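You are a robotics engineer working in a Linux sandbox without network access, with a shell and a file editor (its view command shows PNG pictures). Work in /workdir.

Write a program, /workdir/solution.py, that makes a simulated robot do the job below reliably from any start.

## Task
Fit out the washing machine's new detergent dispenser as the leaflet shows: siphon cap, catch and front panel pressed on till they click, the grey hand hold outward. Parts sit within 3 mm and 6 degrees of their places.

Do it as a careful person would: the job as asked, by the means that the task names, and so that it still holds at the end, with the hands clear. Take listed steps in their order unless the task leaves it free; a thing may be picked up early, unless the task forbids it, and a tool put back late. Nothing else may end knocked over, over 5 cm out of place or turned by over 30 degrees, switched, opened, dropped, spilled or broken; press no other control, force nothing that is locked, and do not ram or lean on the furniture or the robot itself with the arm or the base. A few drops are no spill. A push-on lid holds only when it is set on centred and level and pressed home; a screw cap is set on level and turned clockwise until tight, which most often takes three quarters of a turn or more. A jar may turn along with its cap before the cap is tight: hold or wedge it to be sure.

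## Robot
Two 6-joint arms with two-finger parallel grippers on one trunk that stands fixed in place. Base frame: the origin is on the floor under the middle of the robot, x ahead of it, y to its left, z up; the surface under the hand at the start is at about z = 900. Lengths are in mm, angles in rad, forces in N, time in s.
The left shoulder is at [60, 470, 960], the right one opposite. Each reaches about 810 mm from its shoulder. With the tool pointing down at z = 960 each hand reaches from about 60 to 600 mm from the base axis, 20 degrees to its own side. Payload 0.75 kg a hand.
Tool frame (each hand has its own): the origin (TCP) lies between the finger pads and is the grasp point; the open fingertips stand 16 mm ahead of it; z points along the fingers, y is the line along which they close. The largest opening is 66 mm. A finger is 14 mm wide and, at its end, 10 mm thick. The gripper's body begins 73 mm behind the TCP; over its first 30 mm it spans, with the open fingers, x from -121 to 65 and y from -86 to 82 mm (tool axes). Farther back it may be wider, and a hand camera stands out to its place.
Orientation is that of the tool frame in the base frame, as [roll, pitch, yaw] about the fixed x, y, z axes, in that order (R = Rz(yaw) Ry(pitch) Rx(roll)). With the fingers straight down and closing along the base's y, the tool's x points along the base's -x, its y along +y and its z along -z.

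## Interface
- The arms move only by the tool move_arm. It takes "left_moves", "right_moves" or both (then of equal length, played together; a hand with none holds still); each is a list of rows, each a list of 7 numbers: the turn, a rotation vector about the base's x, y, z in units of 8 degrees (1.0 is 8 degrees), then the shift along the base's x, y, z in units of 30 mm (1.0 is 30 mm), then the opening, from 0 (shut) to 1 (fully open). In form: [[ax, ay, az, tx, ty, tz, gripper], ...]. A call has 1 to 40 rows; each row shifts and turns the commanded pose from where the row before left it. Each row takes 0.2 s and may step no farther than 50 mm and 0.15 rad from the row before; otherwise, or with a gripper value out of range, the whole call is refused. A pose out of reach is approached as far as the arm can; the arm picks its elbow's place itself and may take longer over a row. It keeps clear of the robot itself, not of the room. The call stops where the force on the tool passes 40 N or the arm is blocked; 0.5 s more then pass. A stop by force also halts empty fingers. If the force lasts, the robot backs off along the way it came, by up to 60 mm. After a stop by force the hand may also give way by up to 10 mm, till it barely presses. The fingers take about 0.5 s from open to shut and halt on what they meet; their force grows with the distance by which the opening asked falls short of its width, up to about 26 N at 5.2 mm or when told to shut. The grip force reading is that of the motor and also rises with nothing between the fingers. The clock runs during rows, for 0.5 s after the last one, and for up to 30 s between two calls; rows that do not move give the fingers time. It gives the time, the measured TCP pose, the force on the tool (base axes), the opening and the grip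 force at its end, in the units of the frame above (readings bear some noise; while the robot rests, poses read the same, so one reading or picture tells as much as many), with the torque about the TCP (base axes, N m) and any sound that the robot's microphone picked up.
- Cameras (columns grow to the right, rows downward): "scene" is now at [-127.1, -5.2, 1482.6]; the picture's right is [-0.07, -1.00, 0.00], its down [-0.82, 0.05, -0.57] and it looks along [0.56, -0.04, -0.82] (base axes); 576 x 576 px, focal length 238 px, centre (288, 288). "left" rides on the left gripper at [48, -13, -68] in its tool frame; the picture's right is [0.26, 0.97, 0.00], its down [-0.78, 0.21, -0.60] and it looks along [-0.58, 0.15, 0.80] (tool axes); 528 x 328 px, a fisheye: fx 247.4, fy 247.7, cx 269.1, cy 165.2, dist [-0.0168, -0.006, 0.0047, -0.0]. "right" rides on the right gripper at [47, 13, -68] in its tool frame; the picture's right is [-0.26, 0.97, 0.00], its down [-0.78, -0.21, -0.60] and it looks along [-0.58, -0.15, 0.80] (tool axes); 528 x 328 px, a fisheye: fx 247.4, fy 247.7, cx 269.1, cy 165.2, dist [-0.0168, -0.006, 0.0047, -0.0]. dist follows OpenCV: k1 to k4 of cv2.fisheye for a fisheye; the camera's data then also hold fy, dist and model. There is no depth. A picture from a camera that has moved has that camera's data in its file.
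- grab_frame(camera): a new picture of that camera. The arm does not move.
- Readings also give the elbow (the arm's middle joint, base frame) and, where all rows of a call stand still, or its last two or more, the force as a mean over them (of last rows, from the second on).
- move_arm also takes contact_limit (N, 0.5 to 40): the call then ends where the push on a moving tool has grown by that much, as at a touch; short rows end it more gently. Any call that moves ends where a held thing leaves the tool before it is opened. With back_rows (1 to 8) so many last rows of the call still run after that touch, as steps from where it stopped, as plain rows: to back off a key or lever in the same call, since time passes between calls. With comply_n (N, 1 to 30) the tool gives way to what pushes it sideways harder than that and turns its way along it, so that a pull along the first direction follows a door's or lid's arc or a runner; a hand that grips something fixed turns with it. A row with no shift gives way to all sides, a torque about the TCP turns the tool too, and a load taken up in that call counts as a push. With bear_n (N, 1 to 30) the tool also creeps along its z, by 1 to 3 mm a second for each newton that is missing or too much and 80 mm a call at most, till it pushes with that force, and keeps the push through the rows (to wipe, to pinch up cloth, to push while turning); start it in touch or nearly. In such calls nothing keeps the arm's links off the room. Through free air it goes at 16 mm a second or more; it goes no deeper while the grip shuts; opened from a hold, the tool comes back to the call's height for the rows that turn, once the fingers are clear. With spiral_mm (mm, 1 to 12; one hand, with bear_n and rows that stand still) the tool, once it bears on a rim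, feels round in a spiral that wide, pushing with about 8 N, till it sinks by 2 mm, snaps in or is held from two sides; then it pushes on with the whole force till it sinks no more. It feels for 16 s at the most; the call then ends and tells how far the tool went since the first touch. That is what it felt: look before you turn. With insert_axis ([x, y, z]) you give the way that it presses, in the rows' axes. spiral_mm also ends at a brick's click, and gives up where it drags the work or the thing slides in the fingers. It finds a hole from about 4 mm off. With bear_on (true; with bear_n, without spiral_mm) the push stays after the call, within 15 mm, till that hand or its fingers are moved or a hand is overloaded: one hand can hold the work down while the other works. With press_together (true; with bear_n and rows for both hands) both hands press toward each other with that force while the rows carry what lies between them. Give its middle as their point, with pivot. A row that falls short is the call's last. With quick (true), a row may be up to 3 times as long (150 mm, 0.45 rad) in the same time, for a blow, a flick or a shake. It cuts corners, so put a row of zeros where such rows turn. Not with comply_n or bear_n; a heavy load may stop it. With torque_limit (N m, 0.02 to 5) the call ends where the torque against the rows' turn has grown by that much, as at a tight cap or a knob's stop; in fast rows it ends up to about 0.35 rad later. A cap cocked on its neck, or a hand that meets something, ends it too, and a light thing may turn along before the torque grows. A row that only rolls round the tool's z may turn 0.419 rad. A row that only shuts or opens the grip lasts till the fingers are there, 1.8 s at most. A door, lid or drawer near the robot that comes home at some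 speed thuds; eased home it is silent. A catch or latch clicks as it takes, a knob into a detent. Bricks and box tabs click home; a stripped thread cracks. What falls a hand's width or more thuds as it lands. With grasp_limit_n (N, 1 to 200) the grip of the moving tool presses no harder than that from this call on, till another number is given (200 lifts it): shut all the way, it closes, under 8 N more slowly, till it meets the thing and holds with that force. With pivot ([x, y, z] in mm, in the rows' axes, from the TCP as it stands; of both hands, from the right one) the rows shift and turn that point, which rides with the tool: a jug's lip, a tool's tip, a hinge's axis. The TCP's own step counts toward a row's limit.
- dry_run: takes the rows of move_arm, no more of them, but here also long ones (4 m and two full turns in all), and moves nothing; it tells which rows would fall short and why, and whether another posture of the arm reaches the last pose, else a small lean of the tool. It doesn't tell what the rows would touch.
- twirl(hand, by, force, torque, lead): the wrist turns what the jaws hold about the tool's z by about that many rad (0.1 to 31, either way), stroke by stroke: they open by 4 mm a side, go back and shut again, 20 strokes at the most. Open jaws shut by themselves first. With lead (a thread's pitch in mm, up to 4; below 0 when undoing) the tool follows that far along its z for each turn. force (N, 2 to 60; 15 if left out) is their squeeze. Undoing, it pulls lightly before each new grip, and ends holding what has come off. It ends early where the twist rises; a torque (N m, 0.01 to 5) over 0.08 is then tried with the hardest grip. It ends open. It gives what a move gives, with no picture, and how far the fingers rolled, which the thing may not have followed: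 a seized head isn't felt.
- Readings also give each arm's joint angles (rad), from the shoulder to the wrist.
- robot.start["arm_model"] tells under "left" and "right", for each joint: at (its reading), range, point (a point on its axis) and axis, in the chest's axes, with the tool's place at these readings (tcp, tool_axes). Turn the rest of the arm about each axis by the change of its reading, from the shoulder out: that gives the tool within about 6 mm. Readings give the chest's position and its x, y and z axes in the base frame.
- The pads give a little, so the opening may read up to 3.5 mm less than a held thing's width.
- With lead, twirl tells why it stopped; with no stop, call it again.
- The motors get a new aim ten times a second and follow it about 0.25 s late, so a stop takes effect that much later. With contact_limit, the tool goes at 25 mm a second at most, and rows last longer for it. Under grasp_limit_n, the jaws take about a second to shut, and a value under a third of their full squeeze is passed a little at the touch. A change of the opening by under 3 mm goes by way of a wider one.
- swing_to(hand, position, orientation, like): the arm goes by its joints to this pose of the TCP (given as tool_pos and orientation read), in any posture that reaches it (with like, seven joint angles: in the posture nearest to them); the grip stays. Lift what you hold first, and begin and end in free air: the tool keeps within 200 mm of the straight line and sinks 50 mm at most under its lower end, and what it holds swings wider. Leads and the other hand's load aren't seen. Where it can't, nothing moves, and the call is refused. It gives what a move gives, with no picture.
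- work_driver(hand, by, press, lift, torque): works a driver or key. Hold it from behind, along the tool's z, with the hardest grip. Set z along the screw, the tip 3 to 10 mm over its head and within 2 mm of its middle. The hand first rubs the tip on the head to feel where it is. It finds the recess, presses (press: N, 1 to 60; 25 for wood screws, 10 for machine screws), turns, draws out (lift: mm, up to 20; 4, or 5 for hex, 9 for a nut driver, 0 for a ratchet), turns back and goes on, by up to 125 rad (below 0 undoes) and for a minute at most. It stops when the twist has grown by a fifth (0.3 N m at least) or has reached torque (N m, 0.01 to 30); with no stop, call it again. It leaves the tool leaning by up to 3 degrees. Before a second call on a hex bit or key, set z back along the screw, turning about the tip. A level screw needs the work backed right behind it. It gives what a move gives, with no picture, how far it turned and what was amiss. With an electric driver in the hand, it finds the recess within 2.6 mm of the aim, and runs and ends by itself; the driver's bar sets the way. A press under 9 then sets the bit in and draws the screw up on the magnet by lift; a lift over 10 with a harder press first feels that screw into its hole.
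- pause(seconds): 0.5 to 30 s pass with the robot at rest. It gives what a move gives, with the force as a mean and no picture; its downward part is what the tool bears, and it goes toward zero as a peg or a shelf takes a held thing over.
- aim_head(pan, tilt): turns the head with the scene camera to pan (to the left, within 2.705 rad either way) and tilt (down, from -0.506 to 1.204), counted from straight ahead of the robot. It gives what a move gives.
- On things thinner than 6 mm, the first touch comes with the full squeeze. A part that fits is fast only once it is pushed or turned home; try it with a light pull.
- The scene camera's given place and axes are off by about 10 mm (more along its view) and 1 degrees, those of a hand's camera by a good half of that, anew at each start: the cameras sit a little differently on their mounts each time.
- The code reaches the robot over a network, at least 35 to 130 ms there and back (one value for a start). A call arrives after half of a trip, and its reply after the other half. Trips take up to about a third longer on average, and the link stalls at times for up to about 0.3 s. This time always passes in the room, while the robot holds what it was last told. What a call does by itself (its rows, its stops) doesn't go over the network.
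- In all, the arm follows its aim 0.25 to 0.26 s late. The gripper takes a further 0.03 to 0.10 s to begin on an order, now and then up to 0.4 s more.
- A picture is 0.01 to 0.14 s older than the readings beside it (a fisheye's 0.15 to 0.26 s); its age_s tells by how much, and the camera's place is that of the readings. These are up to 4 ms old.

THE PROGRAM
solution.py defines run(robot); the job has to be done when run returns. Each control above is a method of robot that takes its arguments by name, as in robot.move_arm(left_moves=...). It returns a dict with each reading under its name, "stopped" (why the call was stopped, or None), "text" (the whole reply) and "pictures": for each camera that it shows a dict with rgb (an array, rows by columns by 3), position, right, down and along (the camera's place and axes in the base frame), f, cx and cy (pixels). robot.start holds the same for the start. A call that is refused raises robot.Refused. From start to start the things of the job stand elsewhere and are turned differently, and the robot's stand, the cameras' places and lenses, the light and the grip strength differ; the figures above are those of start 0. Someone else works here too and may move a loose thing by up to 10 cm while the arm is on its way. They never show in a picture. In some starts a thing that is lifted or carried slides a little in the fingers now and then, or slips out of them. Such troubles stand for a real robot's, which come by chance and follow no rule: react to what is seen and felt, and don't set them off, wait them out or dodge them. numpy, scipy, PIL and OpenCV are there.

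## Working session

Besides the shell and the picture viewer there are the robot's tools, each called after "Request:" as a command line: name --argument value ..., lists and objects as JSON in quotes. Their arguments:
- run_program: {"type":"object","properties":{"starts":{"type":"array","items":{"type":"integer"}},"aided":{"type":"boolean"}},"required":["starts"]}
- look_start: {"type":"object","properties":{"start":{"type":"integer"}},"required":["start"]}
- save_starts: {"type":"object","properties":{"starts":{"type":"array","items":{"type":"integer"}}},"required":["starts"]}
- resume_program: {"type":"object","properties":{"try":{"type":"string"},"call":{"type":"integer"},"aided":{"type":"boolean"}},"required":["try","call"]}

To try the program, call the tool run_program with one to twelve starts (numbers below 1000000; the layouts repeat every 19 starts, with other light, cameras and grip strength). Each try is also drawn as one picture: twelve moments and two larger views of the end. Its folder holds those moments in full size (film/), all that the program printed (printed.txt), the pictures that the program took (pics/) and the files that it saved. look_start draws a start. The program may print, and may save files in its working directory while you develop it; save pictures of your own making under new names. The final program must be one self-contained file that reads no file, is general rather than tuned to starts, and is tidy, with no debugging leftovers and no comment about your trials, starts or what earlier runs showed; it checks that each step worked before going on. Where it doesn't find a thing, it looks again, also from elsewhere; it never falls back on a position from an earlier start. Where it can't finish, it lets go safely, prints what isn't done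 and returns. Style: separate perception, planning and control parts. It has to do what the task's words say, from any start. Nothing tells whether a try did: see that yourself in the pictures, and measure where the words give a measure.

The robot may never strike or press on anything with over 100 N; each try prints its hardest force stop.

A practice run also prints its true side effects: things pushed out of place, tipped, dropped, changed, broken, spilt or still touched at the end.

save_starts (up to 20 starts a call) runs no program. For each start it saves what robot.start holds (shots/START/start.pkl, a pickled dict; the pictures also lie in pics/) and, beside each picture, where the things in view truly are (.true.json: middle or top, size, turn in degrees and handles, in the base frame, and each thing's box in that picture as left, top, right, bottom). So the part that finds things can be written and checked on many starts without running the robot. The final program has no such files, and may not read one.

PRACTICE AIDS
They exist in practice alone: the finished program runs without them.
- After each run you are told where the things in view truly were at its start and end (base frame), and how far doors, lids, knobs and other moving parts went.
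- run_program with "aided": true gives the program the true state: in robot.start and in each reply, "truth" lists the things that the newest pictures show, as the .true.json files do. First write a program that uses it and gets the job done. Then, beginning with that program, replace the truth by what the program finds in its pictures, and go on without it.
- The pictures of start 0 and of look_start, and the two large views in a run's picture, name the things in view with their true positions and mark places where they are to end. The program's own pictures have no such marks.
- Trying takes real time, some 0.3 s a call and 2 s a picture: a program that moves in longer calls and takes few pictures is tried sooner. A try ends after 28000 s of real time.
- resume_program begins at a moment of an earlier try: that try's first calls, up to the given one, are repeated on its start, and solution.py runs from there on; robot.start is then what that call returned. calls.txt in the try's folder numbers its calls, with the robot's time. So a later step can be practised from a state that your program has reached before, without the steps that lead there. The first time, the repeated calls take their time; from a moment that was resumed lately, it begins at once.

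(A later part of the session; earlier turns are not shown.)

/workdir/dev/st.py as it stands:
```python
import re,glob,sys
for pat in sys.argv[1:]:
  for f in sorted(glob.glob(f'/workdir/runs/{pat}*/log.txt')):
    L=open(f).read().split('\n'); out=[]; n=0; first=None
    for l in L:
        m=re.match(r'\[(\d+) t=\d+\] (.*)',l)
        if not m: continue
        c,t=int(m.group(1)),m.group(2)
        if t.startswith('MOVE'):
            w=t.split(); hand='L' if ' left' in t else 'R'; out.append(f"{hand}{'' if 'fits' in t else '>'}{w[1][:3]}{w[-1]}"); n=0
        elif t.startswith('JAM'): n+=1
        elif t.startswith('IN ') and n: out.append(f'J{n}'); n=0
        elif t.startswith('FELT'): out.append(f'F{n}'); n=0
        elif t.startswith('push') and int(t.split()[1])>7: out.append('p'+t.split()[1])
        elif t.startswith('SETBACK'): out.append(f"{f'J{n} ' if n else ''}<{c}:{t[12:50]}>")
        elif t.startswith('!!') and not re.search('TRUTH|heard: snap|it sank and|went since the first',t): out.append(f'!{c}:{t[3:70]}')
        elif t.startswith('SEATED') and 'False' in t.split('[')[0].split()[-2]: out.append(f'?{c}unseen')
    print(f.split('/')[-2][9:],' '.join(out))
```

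Request:
run_program --starts '[54,55,57,59,60,62,63,64]' --aided true

```text
start 54: the program ran to its end; ended at 513 s after 379 calls; force stops 0; side effects: none; picture: runs/031_start54/film.png
truly, at the start (base frame, mm): white detergent dispenser middle [473.0, 275.0, 925.0], turned 108.0 degrees; blue liquid flap middle [490.0, -275.0, 936.0], turned -66.0 degrees; purple softener cover middle [367.0, -278.0, 914.0], turned 116.0 degrees; blue siphon cap middle [485.0, -104.0, 926.0], turned -99.0 degrees; green release catch middle [494.0, -194.0, 911.0], turned -105.0 degrees; dispenser front panel middle [491.0, 17.0, 934.0], turned 115.0 degrees; oven temperature dial middle [299.0, -550.0, 798.0], turned to 0.0 degrees (shut 0.0, open 260.0)
truly, at the end (base frame, mm): white detergent dispenser middle [429.0, -85.0, 925.0], turned 103.0 degrees; blue liquid flap middle [461.0, -44.0, 934.0], turned -77.0 degrees; purple softener cover middle [423.0, -119.0, 948.0], turned 103.0 degrees; blue siphon cap middle [398.0, -9.0, 936.0], turned -88.0 degrees; green release catch middle [358.0, -11.0, 951.0], turned 103.0 degrees; dispenser front panel middle [454.0, -194.0, 940.0], turned 103.0 degrees; oven temperature dial middle [299.0, -550.0, 798.0], turned to 0.0 degrees (shut 0.0, open 260.0); leaflet middle [469.0, 708.0, 1033.0], turned -93.0 degrees
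truly, parts that move: oven temperature dial turns from 0 (shut) to 260 (open) degrees: 0 at the start, 0 to 0 on the way, 0 at the end; top drawer slides from 0 (shut) to 475 (open) mm: 0 at the start, 0 to 0 on the way, 0 at the end; floor spray bottle trigger turns from 0 (shut) to 20 (open) degrees: -0 at the start, -0 to -0 on the way, -0 at the end; second drawer slides from 0 (shut) to 475 (open) mm: 0 at the start, 0 to 0 on the way, 0 at the end; oven mode dial turns from 0 (shut) to 270 (open) degrees: 0 at the start, 0 to 0 on the way, 0 at the end; oven door turns from 0 (shut) to 88 (open) degrees: -0 at the start, -0 to -0 on the way, -0 at the end
All parts are fitted.
cpu 65

start 55: the program ran to its end; ended at 432 s after 311 calls; force stops 0; side effects: none; picture: runs/031_start55/film.png
truly, at the start (base frame, mm): white detergent dispenser middle [419.0, 119.0, 925.0], turned 74.0 degrees; blue liquid flap middle [471.0, -483.0, 936.0], turned -115.0 degrees; purple softener cover middle [346.0, -493.0, 914.0], turned 102.0 degrees; blue siphon cap middle [441.0, -335.0, 926.0], turned -99.0 degrees; green release catch middle [385.0, -287.0, 911.0], turned -91.0 degrees; dispenser front panel middle [394.0, -111.0, 934.0], turned -174.0 degrees; leaflet middle [416.0, 512.0, 1033.0], turned -93.0 degrees; spare mop pad middle [615.0, 497.0, 905.0]; flap stand middle [471.0, -483.0, 911.0], turned -115.0 degrees; oven mode dial middle [249.0, -410.0, 798.0], turned to 0.0 degrees (shut 0.0, open 270.0); floor spray bottle trigger middle [632.0, 147.0, 1114.0], turned to -0.0 degrees (shut 0.0, open 20.0); sponge middle [630.0, -420.0, 916.0]; floor spray bottle head middle [639.0, 117.0, 1036.0], turned -78.0 degrees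; microfibre cloth middle [700.0, -180.0, 906.0]
truly, at the end (base frame, mm): white detergent dispenser middle [358.0, -118.0, 925.0], turned 92.0 degrees; blue liquid flap middle [398.0, -84.0, 934.0], turned -88.0 degrees; purple softener cover middle [347.0, -150.0, 948.0], turned -88.0 degrees; blue siphon cap middle [342.0, -38.0, 936.0], turned -140.0 degrees; green release catch middle [302.0, -32.0, 951.0], turned -88.0 degrees; dispenser front panel middle [362.0, -230.0, 940.0], turned 92.0 degrees; leaflet middle [416.0, 512.0, 1033.0], turned -93.0 degrees; oven mode dial middle [249.0, -410.0, 798.0], turned to 0.0 degrees (shut 0.0, open 270.0); flap stand middle [471.0, -484.0, 911.0], turned -115.0 degrees; oven temperature dial middle [249.0, -750.0, 798.0], turned to 0.0 degrees (shut 0.0, open 260.0)
truly, parts that move: oven mode dial turns from 0 (shut) to 270 (open) degrees: 0 at the start, 0 to 0 on the way, 0 at the end; floor spray bottle trigger turns from 0 (shut) to 20 (open) degrees: -0 at the start, -0 to -0 on the way, -0 at the end; oven temperature dial turns from 0 (shut) to 260 (open) degrees: 0 at the start, 0 to 0 on the way, 0 at the end; top drawer slides from 0 (shut) to 475 (open) mm: 0 at the start, 0 to 0 on the way, 0 at the end; second drawer slides from 0 (shut) to 475 (open) mm: 0 at the start, 0 to 0 on the way, 0 at the end; oven door turns from 0 (shut) to 88 (open) degrees: -0 at the start, -0 to -0 on the way, -0 at the end
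Setback: the catch is not where it was.
All parts are fitted.
cpu 48

start 57: the program ran to its end; ended at 396 s after 271 calls; force stops 0; side effects: none; picture: runs/031_start57/film.png
truly, at the start (base frame, mm): white detergent dispenser middle [466.0, 134.0, 925.0], turned -81.0 degrees; blue liquid flap middle [387.0, -419.0, 936.0], turned -62.0 degrees; purple softener cover middle [465.0, -284.0, 914.0], turned -147.0 degrees; blue siphon cap middle [472.0, -160.0, 926.0], turned -77.0 degrees; green release catch middle [366.0, -334.0, 911.0], turned -116.0 degrees; dispenser front panel middle [343.0, -120.0, 934.0], turned -158.0 degrees; flap stand middle [387.0, -420.0, 911.0], turned -62.0 degrees; oven mode dial middle [249.0, -360.0, 798.0], turned to 0.0 degrees (shut 0.0, open 270.0); floor spray bottle head middle [639.0, 167.0, 1036.0], turned -78.0 degrees; floor spray bottle trigger middle [632.0, 197.0, 1114.0], turned to -0.0 degrees (shut 0.0, open 20.0); floor spray bottle middle [640.0, 160.0, 1003.0], turned -78.0 degrees; top drawer middle [506.0, 35.0, 772.0], slid to 0.0 (shut 0.0, open 475.0); sponge middle [630.0, -370.0, 916.0]
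truly, at the end (base frame, mm): white detergent dispenser middle [375.0, -140.0, 925.0], turned -87.0 degrees; blue liquid flap middle [336.0, -174.0, 934.0], turned -87.0 degrees; purple softener cover middle [386.0, -107.0, 948.0], turned -87.0 degrees; blue siphon cap middle [392.0, -220.0, 936.0], turned 142.0 degrees; green release catch middle [433.0, -225.0, 951.0], turned 92.0 degrees; dispenser front panel middle [370.0, -28.0, 940.0], turned -87.0 degrees; leaflet middle [405.0, 531.0, 1033.0], turned -89.0 degrees; flap stand middle [386.0, -418.0, 911.0], turned -61.0 degrees; oven mode dial middle [249.0, -360.0, 798.0], turned to 0.0 degrees (shut 0.0, open 270.0); oven temperature dial middle [249.0, -700.0, 798.0], turned to 0.0 degrees (shut 0.0, open 260.0)
truly, parts that move: oven mode dial turns from 0 (shut) to 270 (open) degrees: 0 at the start, 0 to 0 on the way, 0 at the end; floor spray bottle trigger turns from 0 (shut) to 20 (open) degrees: -0 at the start, -0 to -0 on the way, -0 at the end; top drawer slides from 0 (shut) to 475 (open) mm: 0 at the start, 0 to 0 on the way, 0 at the end; oven temperature dial turns from 0 (shut) to 260 (open) degrees: 0 at the start, 0 to 0 on the way, 0 at the end; second drawer slides from 0 (shut) to 475 (open) mm: 0 at the start, 0 to 0 on the way, 0 at the end
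Setback: the dispenser is not where it was.
All parts are fitted.
cpu 56

start 59: the program ran to its end; ended at 1515 s after 605 calls; force stops 0; side effects: none; picture: runs/031_start59/film.png
truly, at the start (base frame, mm): white detergent dispenser middle [461.0, 164.0, 925.0], turned 71.0 degrees; blue liquid flap middle [418.0, -383.0, 936.0], turned -101.0 degrees; purple softener cover middle [485.0, -70.0, 914.0], turned 112.0 degrees; blue siphon cap middle [414.0, -242.0, 926.0], turned -70.0 degrees; green release catch middle [359.0, -313.0, 911.0], turned -61.0 degrees; dispenser front panel middle [400.0, -165.0, 934.0], turned -100.0 degrees; flap stand middle [418.0, -384.0, 911.0], turned -101.0 degrees; floor spray bottle head middle [639.0, 167.0, 1036.0], turned -78.0 degrees; floor spray bottle trigger middle [632.0, 197.0, 1114.0], turned to -0.0 degrees (shut 0.0, open 20.0); oven mode dial middle [249.0, -360.0, 798.0], turned to 0.0 degrees (shut 0.0, open 270.0); floor spray bottle middle [640.0, 160.0, 1003.0], turned -78.0 degrees; top drawer middle [506.0, 35.0, 772.0], slid to 0.0 (shut 0.0, open 475.0)
truly, at the end (base frame, mm): white detergent dispenser middle [367.0, -91.0, 925.0], turned 91.0 degrees; blue liquid flap middle [407.0, -58.0, 934.0], turned -89.0 degrees; purple softener cover middle [354.0, -124.0, 948.0], turned 91.0 degrees; blue siphon cap middle [353.0, -10.0, 936.0], turned -120.0 degrees; green release catch middle [313.0, -4.0, 951.0], turned -89.0 degrees; dispenser front panel middle [367.0, -437.0, 911.0], turned 63.0 degrees; leaflet middle [400.0, 575.0, 1033.0], turned -90.0 degrees; flap stand middle [419.0, -384.0, 911.0], turned -101.0 degrees; oven mode dial middle [249.0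, -360.0, 798.0], turned to 0.0 degrees (shut 0.0, open 270.0); oven temperature dial middle [249.0, -700.0, 798.0], turned to 0.0 degrees (shut 0.0, open 260.0)
truly, parts that move: floor spray bottle trigger turns from 0 (shut) to 20 (open) degrees: -0 at the start, -0 to -0 on the way, -0 at the end; oven mode dial turns from 0 (shut) to 270 (open) degrees: 0 at the start, 0 to 0 on the way, 0 at the end; top drawer slides from 0 (shut) to 475 (open) mm: 0 at the start, 0 to 0 on the way, 0 at the end; oven temperature dial turns from 0 (shut) to 260 (open) degrees: 0 at the start, 0 to 0 on the way, 0 at the end; second drawer slides from 0 (shut) to 475 (open) mm: 0 at the start, 0 to 0 on the way, 0 at the end; oven door turns from 0 (shut) to 88 (open) degrees: -0 at the start, -0 to -0 on the way, -0 at the end
Setback: the front panel has slipped out.
Setback: the front panel is not where it was.
Setback: the front panel is not where it was.
Setback: the front panel is not where it was.
Setback: the front panel is not where it was.
Setback: the front panel is not where it was.
Setback: the front panel is not where it was.
Setback: the front panel is not where it was.
Setback: the front panel is not where it was.
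Setback: the front panel is not where it was.
Setback: the front panel is not where it was.
Setback: the front panel is not where it was.
Setback: the front panel is not where it was.
Setback: the front panel is not where it was.
Setback: the front panel is not where it was.
Setback: the front panel is not where it was.
Setback: the front panel is not where it was.
Setback: the front panel is not where it was.
Setback: the front panel is not where it was.
Setback: the front panel is not where it was.
Setback: the front panel is not where it was.
Setback: the front panel is not where it was.
Setback: the front panel is not where it was.
Setback: the front panel is not where it was.
Setback: the front panel is not where it was.
Setback: the front panel is not where it was.
Setback: the front panel is not where it was.
Setback: the front panel is not where it was.
Setback: the front panel is not where it was.
Setback: the front panel is not where it was.
Setback: the front panel is not where it was.
Setback: the front panel is not where it was.
Setback: the front panel is not where it was.
Setback: the front panel is not where it was.
Setback: the front panel is not where it was.
Setback: the front panel is not where it was.
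Setback: the front panel is not where it was.
Setback: the front panel is not where it was.
Not fitted: front panel.
cpu 743

start 60: the program ran to its end; ended at 666 s after 549 calls; force stops 0; side effects: none; picture: runs/031_start60/film.png
truly, at the start (base frame, mm): white detergent dispenser middle [461.0, 250.0, 925.0], turned -100.0 degrees; blue liquid flap middle [399.0, -390.0, 936.0], turned -118.0 degrees; purple softener cover middle [422.0, -278.0, 914.0], turned 83.0 degrees; blue siphon cap middle [325.0, -92.0, 926.0], turned -84.0 degrees; green release catch middle [380.0, -202.0, 911.0], turned -105.0 degrees; dispenser front panel middle [407.0, 0.0, 934.0], turned -116.0 degrees; floor spray bottle head middle [639.0, 217.0, 1036.0], turned -78.0 degrees; floor spray bottle trigger middle [632.0, 247.0, 1114.0], turned to -0.0 degrees (shut 0.0, open 20.0); flap stand middle [399.0, -390.0, 911.0], turned -118.0 degrees; oven mode dial middle [249.0, -310.0, 798.0], turned to 0.0 degrees (shut 0.0, open 270.0); floor spray bottle middle [640.0, 210.0, 1003.0], turned -78.0 degrees; top drawer middle [506.0, 85.0, 772.0], slid to 0.0 (shut 0.0, open 475.0)
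truly, at the end (base frame, mm): white detergent dispenser middle [391.0, -43.0, 925.0], turned -104.0 degrees; blue liquid flap middle [344.0, -66.0, 934.0], turned -104.0 degrees; purple softener cover middle [410.0, -16.0, 948.0], turned 76.0 degrees; blue siphon cap middle [384.0, -125.0, 936.0], turned -144.0 degrees; green release catch middle [421.0, -142.0, 951.0], turned -104.0 degrees; dispenser front panel middle [418.0, 65.0, 940.0], turned -105.0 degrees; leaflet middle [422.0, 612.0, 1033.0], turned -92.0 degrees; flap stand middle [398.0, -391.0, 911.0], turned -118.0 degrees; oven temperature dial middle [249.0, -650.0, 798.0], turned to 0.0 degrees (shut 0.0, open 260.0); oven mode dial middle [249.0, -310.0, 798.0], turned to 0.0 degrees (shut 0.0, open 270.0)
truly, parts that move: floor spray bottle trigger turns from 0 (shut) to 20 (open) degrees: -0 at the start, -0 to -0 on the way, -0 at the end; oven mode dial turns from 0 (shut) to 270 (open) degrees: 0 at the start, 0 to 0 on the way, 0 at the end; top drawer slides from 0 (shut) to 475 (open) mm: 0 at the start, 0 to 0 on the way, 0 at the end; oven temperature dial turns from 0 (shut) to 260 (open) degrees: 0 at the start, 0 to 0 on the way, 0 at the end; second drawer slides from 0 (shut) to 475 (open) mm: 0 at the start, 0 to 0 on the way, 0 at the end
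Setback: the front panel is not where it was.
Setback: the front panel is not where it was.
All parts are fitted.
cpu 74

start 62: the program did not end by itself; ended at 11996 s after 10984 calls; force stops 0; side effects: dd catch is still touched; picture: runs/031_start62/film.png
truly, at the start (base frame, mm): white detergent dispenser middle [524.0, 181.0, 925.0], turned 14.0 degrees; blue liquid flap middle [593.0, -220.0, 936.0], turned -98.0 degrees; purple softener cover middle [474.0, -350.0, 914.0], turned 116.0 degrees; blue siphon cap middle [445.0, -187.0, 926.0], turned 69.0 degrees; green release catch middle [496.0, -234.0, 911.0], turned -88.0 degrees; dispenser front panel middle [556.0, -70.0, 934.0], turned -94.0 degrees; oven mode dial middle [349.0, -310.0, 798.0], turned to 0.0 degrees (shut 0.0, open 270.0); flap stand middle [593.0, -221.0, 911.0], turned -98.0 degrees
truly, at the end (base frame, mm): white detergent dispenser middle [447.0, -25.0, 925.0], turned 81.0 degrees; purple softener cover middle [430.0, -54.0, 948.0], turned -99.0 degrees; blue siphon cap middle [446.0, 57.0, 936.0], turned -14.0 degrees; green release catch middle [406.0, 72.0, 970.0], turned -99.0 degrees; dispenser front panel middle [575.0, -395.0, 934.0], turned -31.0 degrees; top drawer middle [606.0, 85.0, 772.0], slid to 0.0 (shut 0.0, open 475.0); flap stand middle [593.0, -221.0, 911.0], turned -98.0 degrees; floor spray bottle middle [740.0, 210.0, 1003.0], turned -78.0 degrees; leaflet middle [508.0, 595.0, 1033.0], turned -92.0 degrees; floor spray bottle head middle [739.0, 217.0, 1036.0], turned -78.0 degrees; floor spray bottle trigger middle [732.0, 247.0, 1114.0], turned to -0.0 degrees (shut 0.0, open 20.0); second drawer middle [606.0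, 85.0, 630.0], slid to 0.0 (shut 0.0, open 475.0); oven mode dial middle [349.0, -310.0, 798.0], turned to 0.0 degrees (shut 0.0, open 270.0); microfibre cloth middle [800.0, -80.0, 906.0]
truly, parts that move: oven mode dial turns from 0 (shut) to 270 (open) degrees: 0 at the start, 0 to 0 on the way, 0 at the end; oven temperature dial turns from 0 (shut) to 260 (open) degrees: 0 at the start, 0 to 0 on the way, 0 at the end; top drawer slides from 0 (shut) to 475 (open) mm: 0 at the start, 0 to 0 on the way, 0 at the end; floor spray bottle trigger turns from 0 (shut) to 20 (open) degrees: -0 at the start, -0 to -0 on the way, -0 at the end; second drawer slides from 0 (shut) to 475 (open) mm: 0 at the start, 0 to 0 on the way, 0 at the end; oven door turns from 0 (shut) to 88 (open) degrees: -0 at the start, -0 to -0 on the way, -0 at the end
Setback: the catch does not go in.
Setback: the catch does not go in.
Setback: the catch does not go in.
Setback: the catch does not go in.
Setback: the catch does not go in.
Setback: the catch does not go in.
Setback: the catch does not go in.
Setback: the catch does not go in.
Setback: the catch does not go in.
Setback: the catch does not go in.
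Setback: the catch does not go in.
Setback: the catch does not go in.
Setback: the catch does not go in.
Setback: the catch does not go in.
Setback: the catch does not go in.
Setback: the catch does not go in.
Setback: the catch does not go in.
Setback: the catch does not go in.
Setback: the catch does not go in.
Setback: the catch does not go in.
Setback: the dispenser is not where it was.
Setback: the catch does not go in.
Setback: the catch does not go in.
Setback: the catch does not go in.
Setback: the catch does not go in.
Setback: the catch does not go in.
Setback: the catch does not go in.
Setback: the catch does not go in.
Setback: the catch does not go in.
Setback: the catch does not go in.

start 63: the program ran to its end; ended at 758 s after 645 calls; force stops 0; side effects: none; picture: runs/031_start63/film.png
truly, at the start (base frame, mm): white detergent dispenser middle [450.0, 274.0, 925.0], turned -2.0 degrees; blue liquid flap middle [420.0, -332.0, 936.0], turned -106.0 degrees; purple softener cover middle [474.0, -198.0, 914.0], turned 85.0 degrees; blue siphon cap middle [431.0, -120.0, 926.0], turned -80.0 degrees; green release catch middle [361.0, -255.0, 911.0], turned -67.0 degrees; dispenser front panel middle [385.0, 56.0, 934.0], turned 125.0 degrees; flap stand middle [420.0, -333.0, 911.0], turned -106.0 degrees; oven mode dial middle [249.0, -260.0, 798.0], turned to 0.0 degrees (shut 0.0, open 270.0); floor spray bottle head middle [639.0, 267.0, 1036.0], turned -78.0 degrees; floor spray bottle trigger middle [632.0, 297.0, 1114.0], turned to -0.0 degrees (shut 0.0, open 20.0); floor spray bottle middle [640.0, 260.0, 1003.0], turned -78.0 degrees; top drawer middle [506.0, 135.0, 772.0], slid to 0.0 (shut 0.0, open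 475.0); sponge middle [630.0, -270.0, 916.0]
truly, at the end (base frame, mm): white detergent dispenser middle [358.0, -52.0, 925.0], turned 88.0 degrees; blue liquid flap middle [400.0, -20.0, 934.0], turned -92.0 degrees; purple softener cover middle [344.0, -82.0, 948.0], turned -92.0 degrees; blue siphon cap middle [347.0, 30.0, 936.0], turned -109.0 degrees; green release catch middle [307.0, 38.0, 951.0], turned -91.0 degrees; dispenser front panel middle [354.0, -164.0, 940.0], turned 88.0 degrees; leaflet middle [425.0, 623.0, 1033.0], turned -89.0 degrees; oven temperature dial middle [249.0, -600.0, 798.0], turned to 0.0 degrees (shut 0.0, open 260.0); flap stand middle [420.0, -332.0, 911.0], turned -106.0 degrees; oven mode dial middle [249.0, -260.0, 798.0], turned to 0.0 degrees (shut 0.0, open 270.0)
truly, parts that move: oven mode dial turns from 0 (shut) to 270 (open) degrees: 0 at the start, 0 to 0 on the way, 0 at the end; floor spray bottle trigger turns from 0 (shut) to 20 (open) degrees: -0 at the start, -0 to -0 on the way, -0 at the end; top drawer slides from 0 (shut) to 475 (open) mm: 0 at the start, 0 to 0 on the way, 0 at the end; oven temperature dial turns from 0 (shut) to 260 (open) degrees: 0 at the start, 0 to 0 on the way, 0 at the end; second drawer slides from 0 (shut) to 475 (open) mm: 0 at the start, 0 to 0 on the way, 0 at the end; oven door turns from 0 (shut) to 88 (open) degrees: -0 at the start, -0 to -0 on the way, -0 at the end
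All parts are fitted.
cpu 82

start 64: the program ran to its end; ended at 525 s after 386 calls; force stops 0; side effects: none; picture: runs/031_start64/film.png
truly, at the start (base frame, mm): white detergent dispenser middle [455.0, 130.0, 925.0], turned 112.0 degrees; blue liquid flap middle [500.0, -399.0, 936.0], turned -95.0 degrees; purple softener cover middle [456.0, -80.0, 914.0], turned 6.0 degrees; blue siphon cap middle [369.0, -260.0, 926.0], turned -79.0 degrees; green release catch middle [369.0, -349.0, 911.0], turned -58.0 degrees; dispenser front panel middle [395.0, -194.0, 934.0], turned 81.0 degrees; floor spray bottle head middle [639.0, 167.0, 1036.0], turned -78.0 degrees; floor spray bottle trigger middle [632.0, 197.0, 1114.0], turned to -0.0 degrees (shut 0.0, open 20.0); oven mode dial middle [249.0, -360.0, 798.0], turned to 0.0 degrees (shut 0.0, open 270.0); floor spray bottle middle [640.0, 160.0, 1003.0], turned -78.0 degrees; flap stand middle [500.0, -399.0, 911.0], turned -95.0 degrees; top drawer middle [506.0, 35.0, 772.0], slid to 0.0 (shut 0.0, open 475.0)
truly, at the end (base frame, mm): white detergent dispenser middle [353.0, -87.0, 925.0], turned 91.0 degrees; blue liquid flap middle [392.0, -54.0, 934.0], turned -88.0 degrees; purple softener cover middle [340.0, -119.0, 948.0], turned 92.0 degrees; blue siphon cap middle [337.0, -7.0, 936.0], turned -14.0 degrees; green release catch middle [297.0, -1.0, 951.0], turned 92.0 degrees; dispenser front panel middle [356.0, -199.0, 940.0], turned 92.0 degrees; leaflet middle [408.0, 513.0, 1033.0], turned -92.0 degrees; oven mode dial middle [249.0, -360.0, 798.0], turned to 0.0 degrees (shut 0.0, open 270.0); oven temperature dial middle [249.0, -700.0, 798.0],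 turned to 0.0 degrees (shut 0.0, open 260.0); flap stand middle [500.0, -399.0, 911.0], turned -95.0 degrees
truly, parts that move: floor spray bottle trigger turns from 0 (shut) to 20 (open) degrees: -0 at the start, -0 to -0 on the way, -0 at the end; oven mode dial turns from 0 (shut) to 270 (open) degrees: 0 at the start, 0 to 0 on the way, 0 at the end; top drawer slides from 0 (shut) to 475 (open) mm: 0 at the start, 0 to 0 on the way, 0 at the end; oven temperature dial turns from 0 (shut) to 260 (open) degrees: 0 at the start, 0 to 0 on the way, 0 at the end; second drawer slides from 0 (shut) to 475 (open) mm: 0 at the start, 0 to 0 on the way, 0 at the end
All parts are fitted.
cpu 67
```

```bash
cd /workdir; ls; wc -l src/*.py; python3 dev/st.py 031 | cut -c1-400
```

```text
dev
old
pics
runs
shots
solution.py
src
start0
view
   255 src/a_geometry.py
   131 src/b_robot.py
    65 src/c_things.py
   254 src/d_pictures.py
   371 src/e_world.py
    65 src/f_counter.py
   148 src/g_motion.py
   317 src/h_task.py
   144 src/i_arms.py
   131 src/j_skills.py
   199 src/k_hands.py
    90 src/l_job.py
  2170 total
54 R>sip24 R>fro36 R>cat12 L>dis36 Rfla36 Rsip24 J1 Rcov12 Rcat24 J7 p11 Rfro12 p11
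55 R>fro12 R>dis36 Rfla12 J7 Rsip12 Rcov0 Rcat12 <198:catch is not where it was> Rcat12 J2 p11 !254:['heard: pop'] Rfro0 p11
57 R>fro0 R>sip12 R>dis48 <55:dispenser is not where it was> R>dis48 Rfla0 Rsip0 Rcov12 Rcat0 Rfro24 p11
59 R>cov24 R>fro0 L>dis12 Rfla24 Rsip24 Rcov24 Rcat12 J1 Rfro0 !208:['stopped in row 8 (right hand): the held thing left the tool; the  <210:front panel has slipped out> Rfro0 <233:front panel is not where it was> Rfro12 <248:front panel is not where it was> Rfro12 <260:front panel is not where it was> Rfro12 <264:front panel is not where it was> Rfro12 <277:front panel is not where it was> Rfro24
60 R>sip0 L>fro24 L>dis12 Rfla12 J14 Rsip12 J1 Rcov24 J3 Rcat12 J3 Lfro24 J7 p11 !509:['heard: pop'] <522:front panel is not where it was> <533:front panel is not where it was>
62 R>fro48 L>dis24 Rfla48 Rsip48 Rcov24 J1 Rcat36 J24 <508:catch does not go in> Rcat36 J24 <908:catch does not go in> Rcat36 J24 <1289:catch does not go in> Rcat36 J24 <1612:catch does not go in> Rcat36 J24 <1960:catch does not go in> Rcat36 J24 <2310:catch does not go in> Rcat36 J24 <2622:catch does not go in> Rcat36 J24 <2977:catch does not go in> Rcat36 J24 <3344:catch does not go in> Rcat36 J
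63 R>sip12 R>fro36 L>dis12 Rfla24 J2 Rsip24 J15 Rcov12 Rcat24 J6 p11 Rfro0 p11
64 R>cov12 R>fro0 L>dis24 Rfla24 J2 Rsip12 J2 Rcov12 Rcat12 Rfro0 J13 p11 p11
```

```bash
cd /workdir; cat src/l_job.py; cat src/k_hands.py
```

```text
# =============================================================================
# Control: the job
# =============================================================================
MOST_STEPS = 50


class Job:
    """Fits the parts in the leaflet's order, choosing each step from what was last seen."""

    def __init__(self, robot):
        self.world = World(robot.start)
        self.arms = Arms(robot, self.world)
        self.eyes = Eyes(robot, self.world, self.arms)
        self.hands = Hands(self.world, self.arms, self.eyes)
        self.planner, self.move, self.presses = None, None, 0
        self.to_fit, self.unsure = list(PARTS), []

    def work(self):
        self.eyes.draw_back()
        for _ in range(MOST_STEPS):
            try:
                if not (self.to_fit and self.step()):
                    return
            except Setback as setback:
                say('SETBACK', setback)
                print(f"Setback: {setback}.")

    def step(self):
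        """Take one step toward fitting the next part; False if there is none to take."""
        if not self.eyes.find_all():
            print("Not found: " + listed(self.world.lost))
            return False
        if self.world.things[self.to_fit[0]].parent is DISPENSER:
            self.check()
            return True
        self.planner = self.planner or Planner(self.world, self.eyes.counter.edge)
        move = self.planner.next_move(self.eyes.counter, self.to_fit)
        if self.eyes.wary and (move is None or not self.planner.can_take(self.to_fit[0])):
            self.eyes.wary = False
            return True
        if move is None:
            print(f"There is no way to bring the {self.to_fit[0]} to its seat.")
            return False
        say('MOVE', move.kind, move.hand, 'fits' if move.fits else '', move.goal[:2, 3], round(yaw_of(move.goal) / DEG), 'lean', round(np.arccos(-move.grip[2, 2]) / DEG))
        self.move, self.presses = move, 1
        self.planner.moved[move.kind] += not move.fits
        try:
            self.hands.carry_out(move)
        except Setback:
            self.planner.avoid(move)
            raise
        return True

    def check(self):
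        """Go on to the next part if this one is home, or else press it again."""
        self.eyes.wary = True
        if self.hands.sits_right(self.move):
            self.to_fit.pop(0)
        elif self.presses < len(HARDEST_PUSHES):
            self.presses += 1
            self.hands.press_again(self.move, HARDEST_PUSHES[self.presses - 1])
        else:
            self.unsure.append(self.to_fit.pop(0))

    def finish(self):
        """Leave the hands empty and clear, and say how far the job got."""
        for action, hand in itertools.product((self.hands.put_back, self.eyes.park), HANDS):
            try:
                action(hand)
            except (Setback, self.arms.robot.Refused) as trouble:
                print(f"While finishing: {trouble}.")
        if self.unsure:
            print("Put in, but perhaps not home: " + listed(self.unsure))
        if self.to_fit:
            print("Not fitted: " + listed(self.to_fit))
        if not self.unsure and not self.to_fit:
            print("All parts are fitted.")


def listed(kinds):
    return ", ".join(kind.name for kind in kinds) + "."


def run(robot):
    job = Job(robot)
    try:
        job.work()
    except (Setback, robot.Refused) as trouble:
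        print(f"Stopped: {trouble}.")
    job.finish()
# =============================================================================
# Control: handling
# =============================================================================
# Where to aim beside the seat at each try: a spiral, from its middle outward.
ENTRY_AIMS = [0.55 * np.sqrt(count) * about(Z, 2.4 * count)[:, 0] for count in range(24)]
ENTRY_HOVER, ENTRY_DEPTH = 4.5, 9.0  # over and under the rim of a part's guides
LIGHT_PUSH, FIRST_PUSH = 2.5, 7  # N
HARDEST_PUSHES = (11, 15, 19, 23)  # at the first press, and at each that follows
SAFE_HEIGHT = COUNTER + 110


class Hands:
    """Takes things, and draws them along, sets them down or fits them."""

    def __init__(self, world, arms, eyes):
        self.world, self.arms, self.eyes = world, arms, eyes
        self.way_back = {}  # for each hand, the move that undoes its last pick

    def carry_out(self, move):
        hand, kind = move.hand, move.kind
        self.eyes.park(OTHER[hand])
        with self.clear_on_setback(move):
            if self.world.held_by(hand) is not kind:
                self.take(move)
                if kind is not DISPENSER:
                    self.way_back[hand] = Move(kind, hand, move.grip, self.world.place(kind))
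                    self.arms.rise(hand, HOVER)
                    self.eyes.confirm(hand, kind)
            (self.drag if kind is DISPENSER else self.fit if move.fits else self.set_down)(move)

    def press_again(self, move, hardest):
        """Take a part that stands in its guides, high enough for the fingers to stay clear
        of the dispenser's walls, and press it home."""
        move = replace(move, grip=shifted(move.grip, move.kind.regrip * Z))
        self.eyes.park(OTHER[move.hand])
        with self.clear_on_setback(move):
            self.take(move)
            self.press_home(move, hardest)
            self.let_go(move)

    def put_back(self, hand):
        """Set down what a hand still holds where it came from."""
        if self.world.held_by(hand) in PARTS:
            self.set_down(self.way_back[hand])

    @contextlib.contextmanager
    def clear_on_setback(self, move):
        try:
            yield
        except Setback:
            self.get_clear(move)
            raise

    def get_clear(self, move):
        """After a setback, raise the hand. It keeps hold of a part, unless that is in its guides."""
        world, arms, hand, kind = self.world, self.arms, move.hand, move.kind
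        if arms.has_lost(hand):
            world.forget(kind)
        if world.held_by(hand) is None:
            arms.open_to(hand, max(kind.width + RELEASE, world.opening[hand]))
        elif kind is DISPENSER or move.fits and self._has_entered(move):
            self.let_go(move)
        tool = world.tool(hand)
        rise = SAFE_HEIGHT - tool[2, 3]
        if rise > 0:
            arms.travel(hand, np.array([overhead(hand, tool, height)
                                        for height in (0, min(HOVER, rise), rise)]), pace=15.0)

    def take(self, move):
        """Come down on a thing, looking at it on the way, and shut the fingers on it."""
        world, arms, hand, kind = self.world, self.arms, move.hand, move.kind
        planned = tool = world.place(kind) @ move.grip
        for rise in (75, HOVER):
            self.eyes.go(hand, overhead(hand, tool, rise))
            arms.open_to(hand, kind.width + (RELEASE if world.things[kind].parent else SLACK))
            self.eyes.confirm(hand, kind)
            tool = world.place(kind) @ move.grip
            if length(step_between(planned, tool) * (1, 1, 1, 100, 100, 100)) > 35:
                raise Setback(f"the {kind} has been moved")
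        arms.settle(hand, shifted(tool, 20 * Z), sideways=2.0, height=4.0)
        if not arms.settle(hand, tool, sideways=1.4, height=1.6):
            raise Setback(f"the hand did not get to the {kind}")
        self.eyes.confirm(hand, kind)
        arms.open_to(hand, 0)
        say('closed', world.opening[hand], arms.reply[f'{hand}_gripper_force'])
        if abs(world.opening[hand] + 0.7 - kind.width) > min(3, kind.width / 2):
            world.things[kind].seen = 0
            raise Setback(f"the fingers did not close on the {kind}")
        world.attach(kind, hand, move.grip)

    def let_go(self, move):
        """Open the fingers, still pushing lightly so that they lift nothing, and rise."""
        hand, arms = move.hand, self.arms
        arms.push(hand, LIGHT_PUSH if move.fits else 0)
        arms.open_to(hand, move.kind.width + RELEASE)
        self.world.detach(move.kind, move.goal if move.fits else None)
        arms.rise(hand, HOVER)

    def drag(self, move):
        world, hand = self.world, move.hand
        way = slide(world.place(DISPENSER), move.goal)
        tools = shifted(way @ inverse(world.local(DISPENSER)), -1.5 * Z)
        self.arms.move(hand, tools[1:], pace=12.0, free=False)
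        self.let_go(move)
        self.eyes.confirm(hand, DISPENSER)

    def set_down(self, move):
        world, hand, kind = self.world, move.hand, move.kind
        self.eyes.go(hand, overhead(hand, move.goal @ inverse(world.local(kind)), HOVER), pace=25.0)
        self.eyes.confirm(hand, kind)
        tool = move.goal @ inverse(world.local(kind))
        self.arms.settle(hand, shifted(tool, 8 * Z), sideways=3.0, height=2.5)
        self.arms.nod(hand, COUNTER - 4 - world.place(kind)[2, 3])
        self.let_go(move)
        self.eyes.confirm(hand, kind)

    # ---- Fitting
    def _over_seat(self, move, rise):
        """The tool's pose with the held part so far over its seat."""
        return (self.world.place(DISPENSER) @ shifted(move.goal, rise * Z)
                @ inverse(self.world.local(move.kind)))

    def _off_seat(self, move):
        """How far the part is from its seat: sideways, in height and by what angle."""
        world = self.world
        step = step_between(world.place(DISPENSER) @ move.goal, world.place(move.kind))
        return length(step[:2]), step[2], length(step[3:5] if move.kind is CAP else step[3:])

    def _has_entered(self, move):
        aside, over, _ = self._off_seat(move)
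        return aside < 10 and over < move.kind.entry - 0.65 * ENTRY_DEPTH

    def tell(self, move, what):
        world = self.world
        e = step_between(move.goal, inverse(world.place(DISPENSER)) @ world.place(move.kind)) * K6
        say(what, e, 'F', np.array(self.arms.reply[f'{move.hand}_contact_force']), world.opening[move.hand])

    def fit(self, move):
        hand, kind = move.hand, move.kind
        self.arms.latched = False
        self.eyes.go(hand, overhead(hand, self._over_seat(move, kind.entry), 35), pace=25.0)
        self.eyes.confirm(hand, kind, DISPENSER)
        if strain(hand, self._over_seat(move, 0), kind.entry + 14) == np.inf:
            raise Setback(f"the {kind} can't reach its seat as it is held")
        self.arms.settle(hand, self._over_seat(move, kind.entry + 14), sideways=3.0, height=3.0)
        if not any(self.enter(move, aim) for aim in ENTRY_AIMS):
            raise Setback(f"the {kind} does not go in")
        self.press_home(move, HARDEST_PUSHES[0])
        self.let_go(move)

    def enter(self, move, aim):
        """Bring the part just over its guides and lower it into them. If it stops on their
        rim, or only turns in the fingers, lift it off again and give False."""
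        world, arms, hand, kind = self.world, self.arms, move.hand, move.kind
        for looks in range(5):
            self.eyes.confirm(hand, kind, DISPENSER)
            level = shifted(self._over_seat(move, kind.entry - 2), aim)
            hover = tool_at(hand, joints_for(hand, level) + nod_step(hand, level, ENTRY_HOVER + 2))
            foot = world.local(kind)[:3, 3]
            if np.less(arms.miss(hand, hover, foot), (1.0 + 0.1 * looks, 2.5, DEG)).all():
                break
            arms.settle(hand, hover, sideways=0.8, height=2.0, point=foot)
        self.tell(move, 'aligned')
        arms.nod(hand, kind.entry - ENTRY_DEPTH - self._off_seat(move)[1])
        self.tell(move, f'IN {kind}' if self._has_entered(move) else f'JAM {kind}')
        world.loosen(DISPENSER, TOUCHED_DOUBT)
        if self._has_entered(move) and (
                arms.latched or not world.has_pivoted(self.eyes.picture(hand), kind)):
            return True
        arms.nod(hand, kind.entry + ENTRY_HOVER - self._off_seat(move)[1])
        return False

    def press_home(self, move, hardest):
        """Slide the part down its guides, and push harder and harder till it is home."""
        world, arms, hand, kind = self.world, self.arms, move.hand, move.kind
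        aside = (world.place(kind) - world.place(DISPENSER) @ move.goal)[:3, 3] * (1, 1, 0)
        if not arms.latched:
            arms.move(hand, [shifted(self._over_seat(move, -2), aside)], pace=4.0, free=False)
            self.tell(move, 'down')
        for force in range(FIRST_PUSH, hardest + 1, 4):
            home = arms.latched if kind.clicks else self._off_seat(move)[1] < 1.5
            if home or not arms.push(hand, force):
                break
            self.tell(move, f'push {force}')

    def sits_right(self, move):
        """Whether the part that was let go is seen in its seat, and has clicked if it must."""
        world, kind = self.world, move.kind
        seen = self.eyes.sees_in_dispenser(move.hand, kind)
        self.tell(move, f'SEATED {move.kind} {seen} {self.arms.latched}')
        if kind.clicks and self.arms.latched:
            return True
        if not seen:
            world.forget(kind)
            raise Setback(f"the {kind} is not in its seat")
        aside, over, angle = self._off_seat(move)
        return not kind.clicks and aside < 3 and over < 3 and angle < 5 * DEG
```

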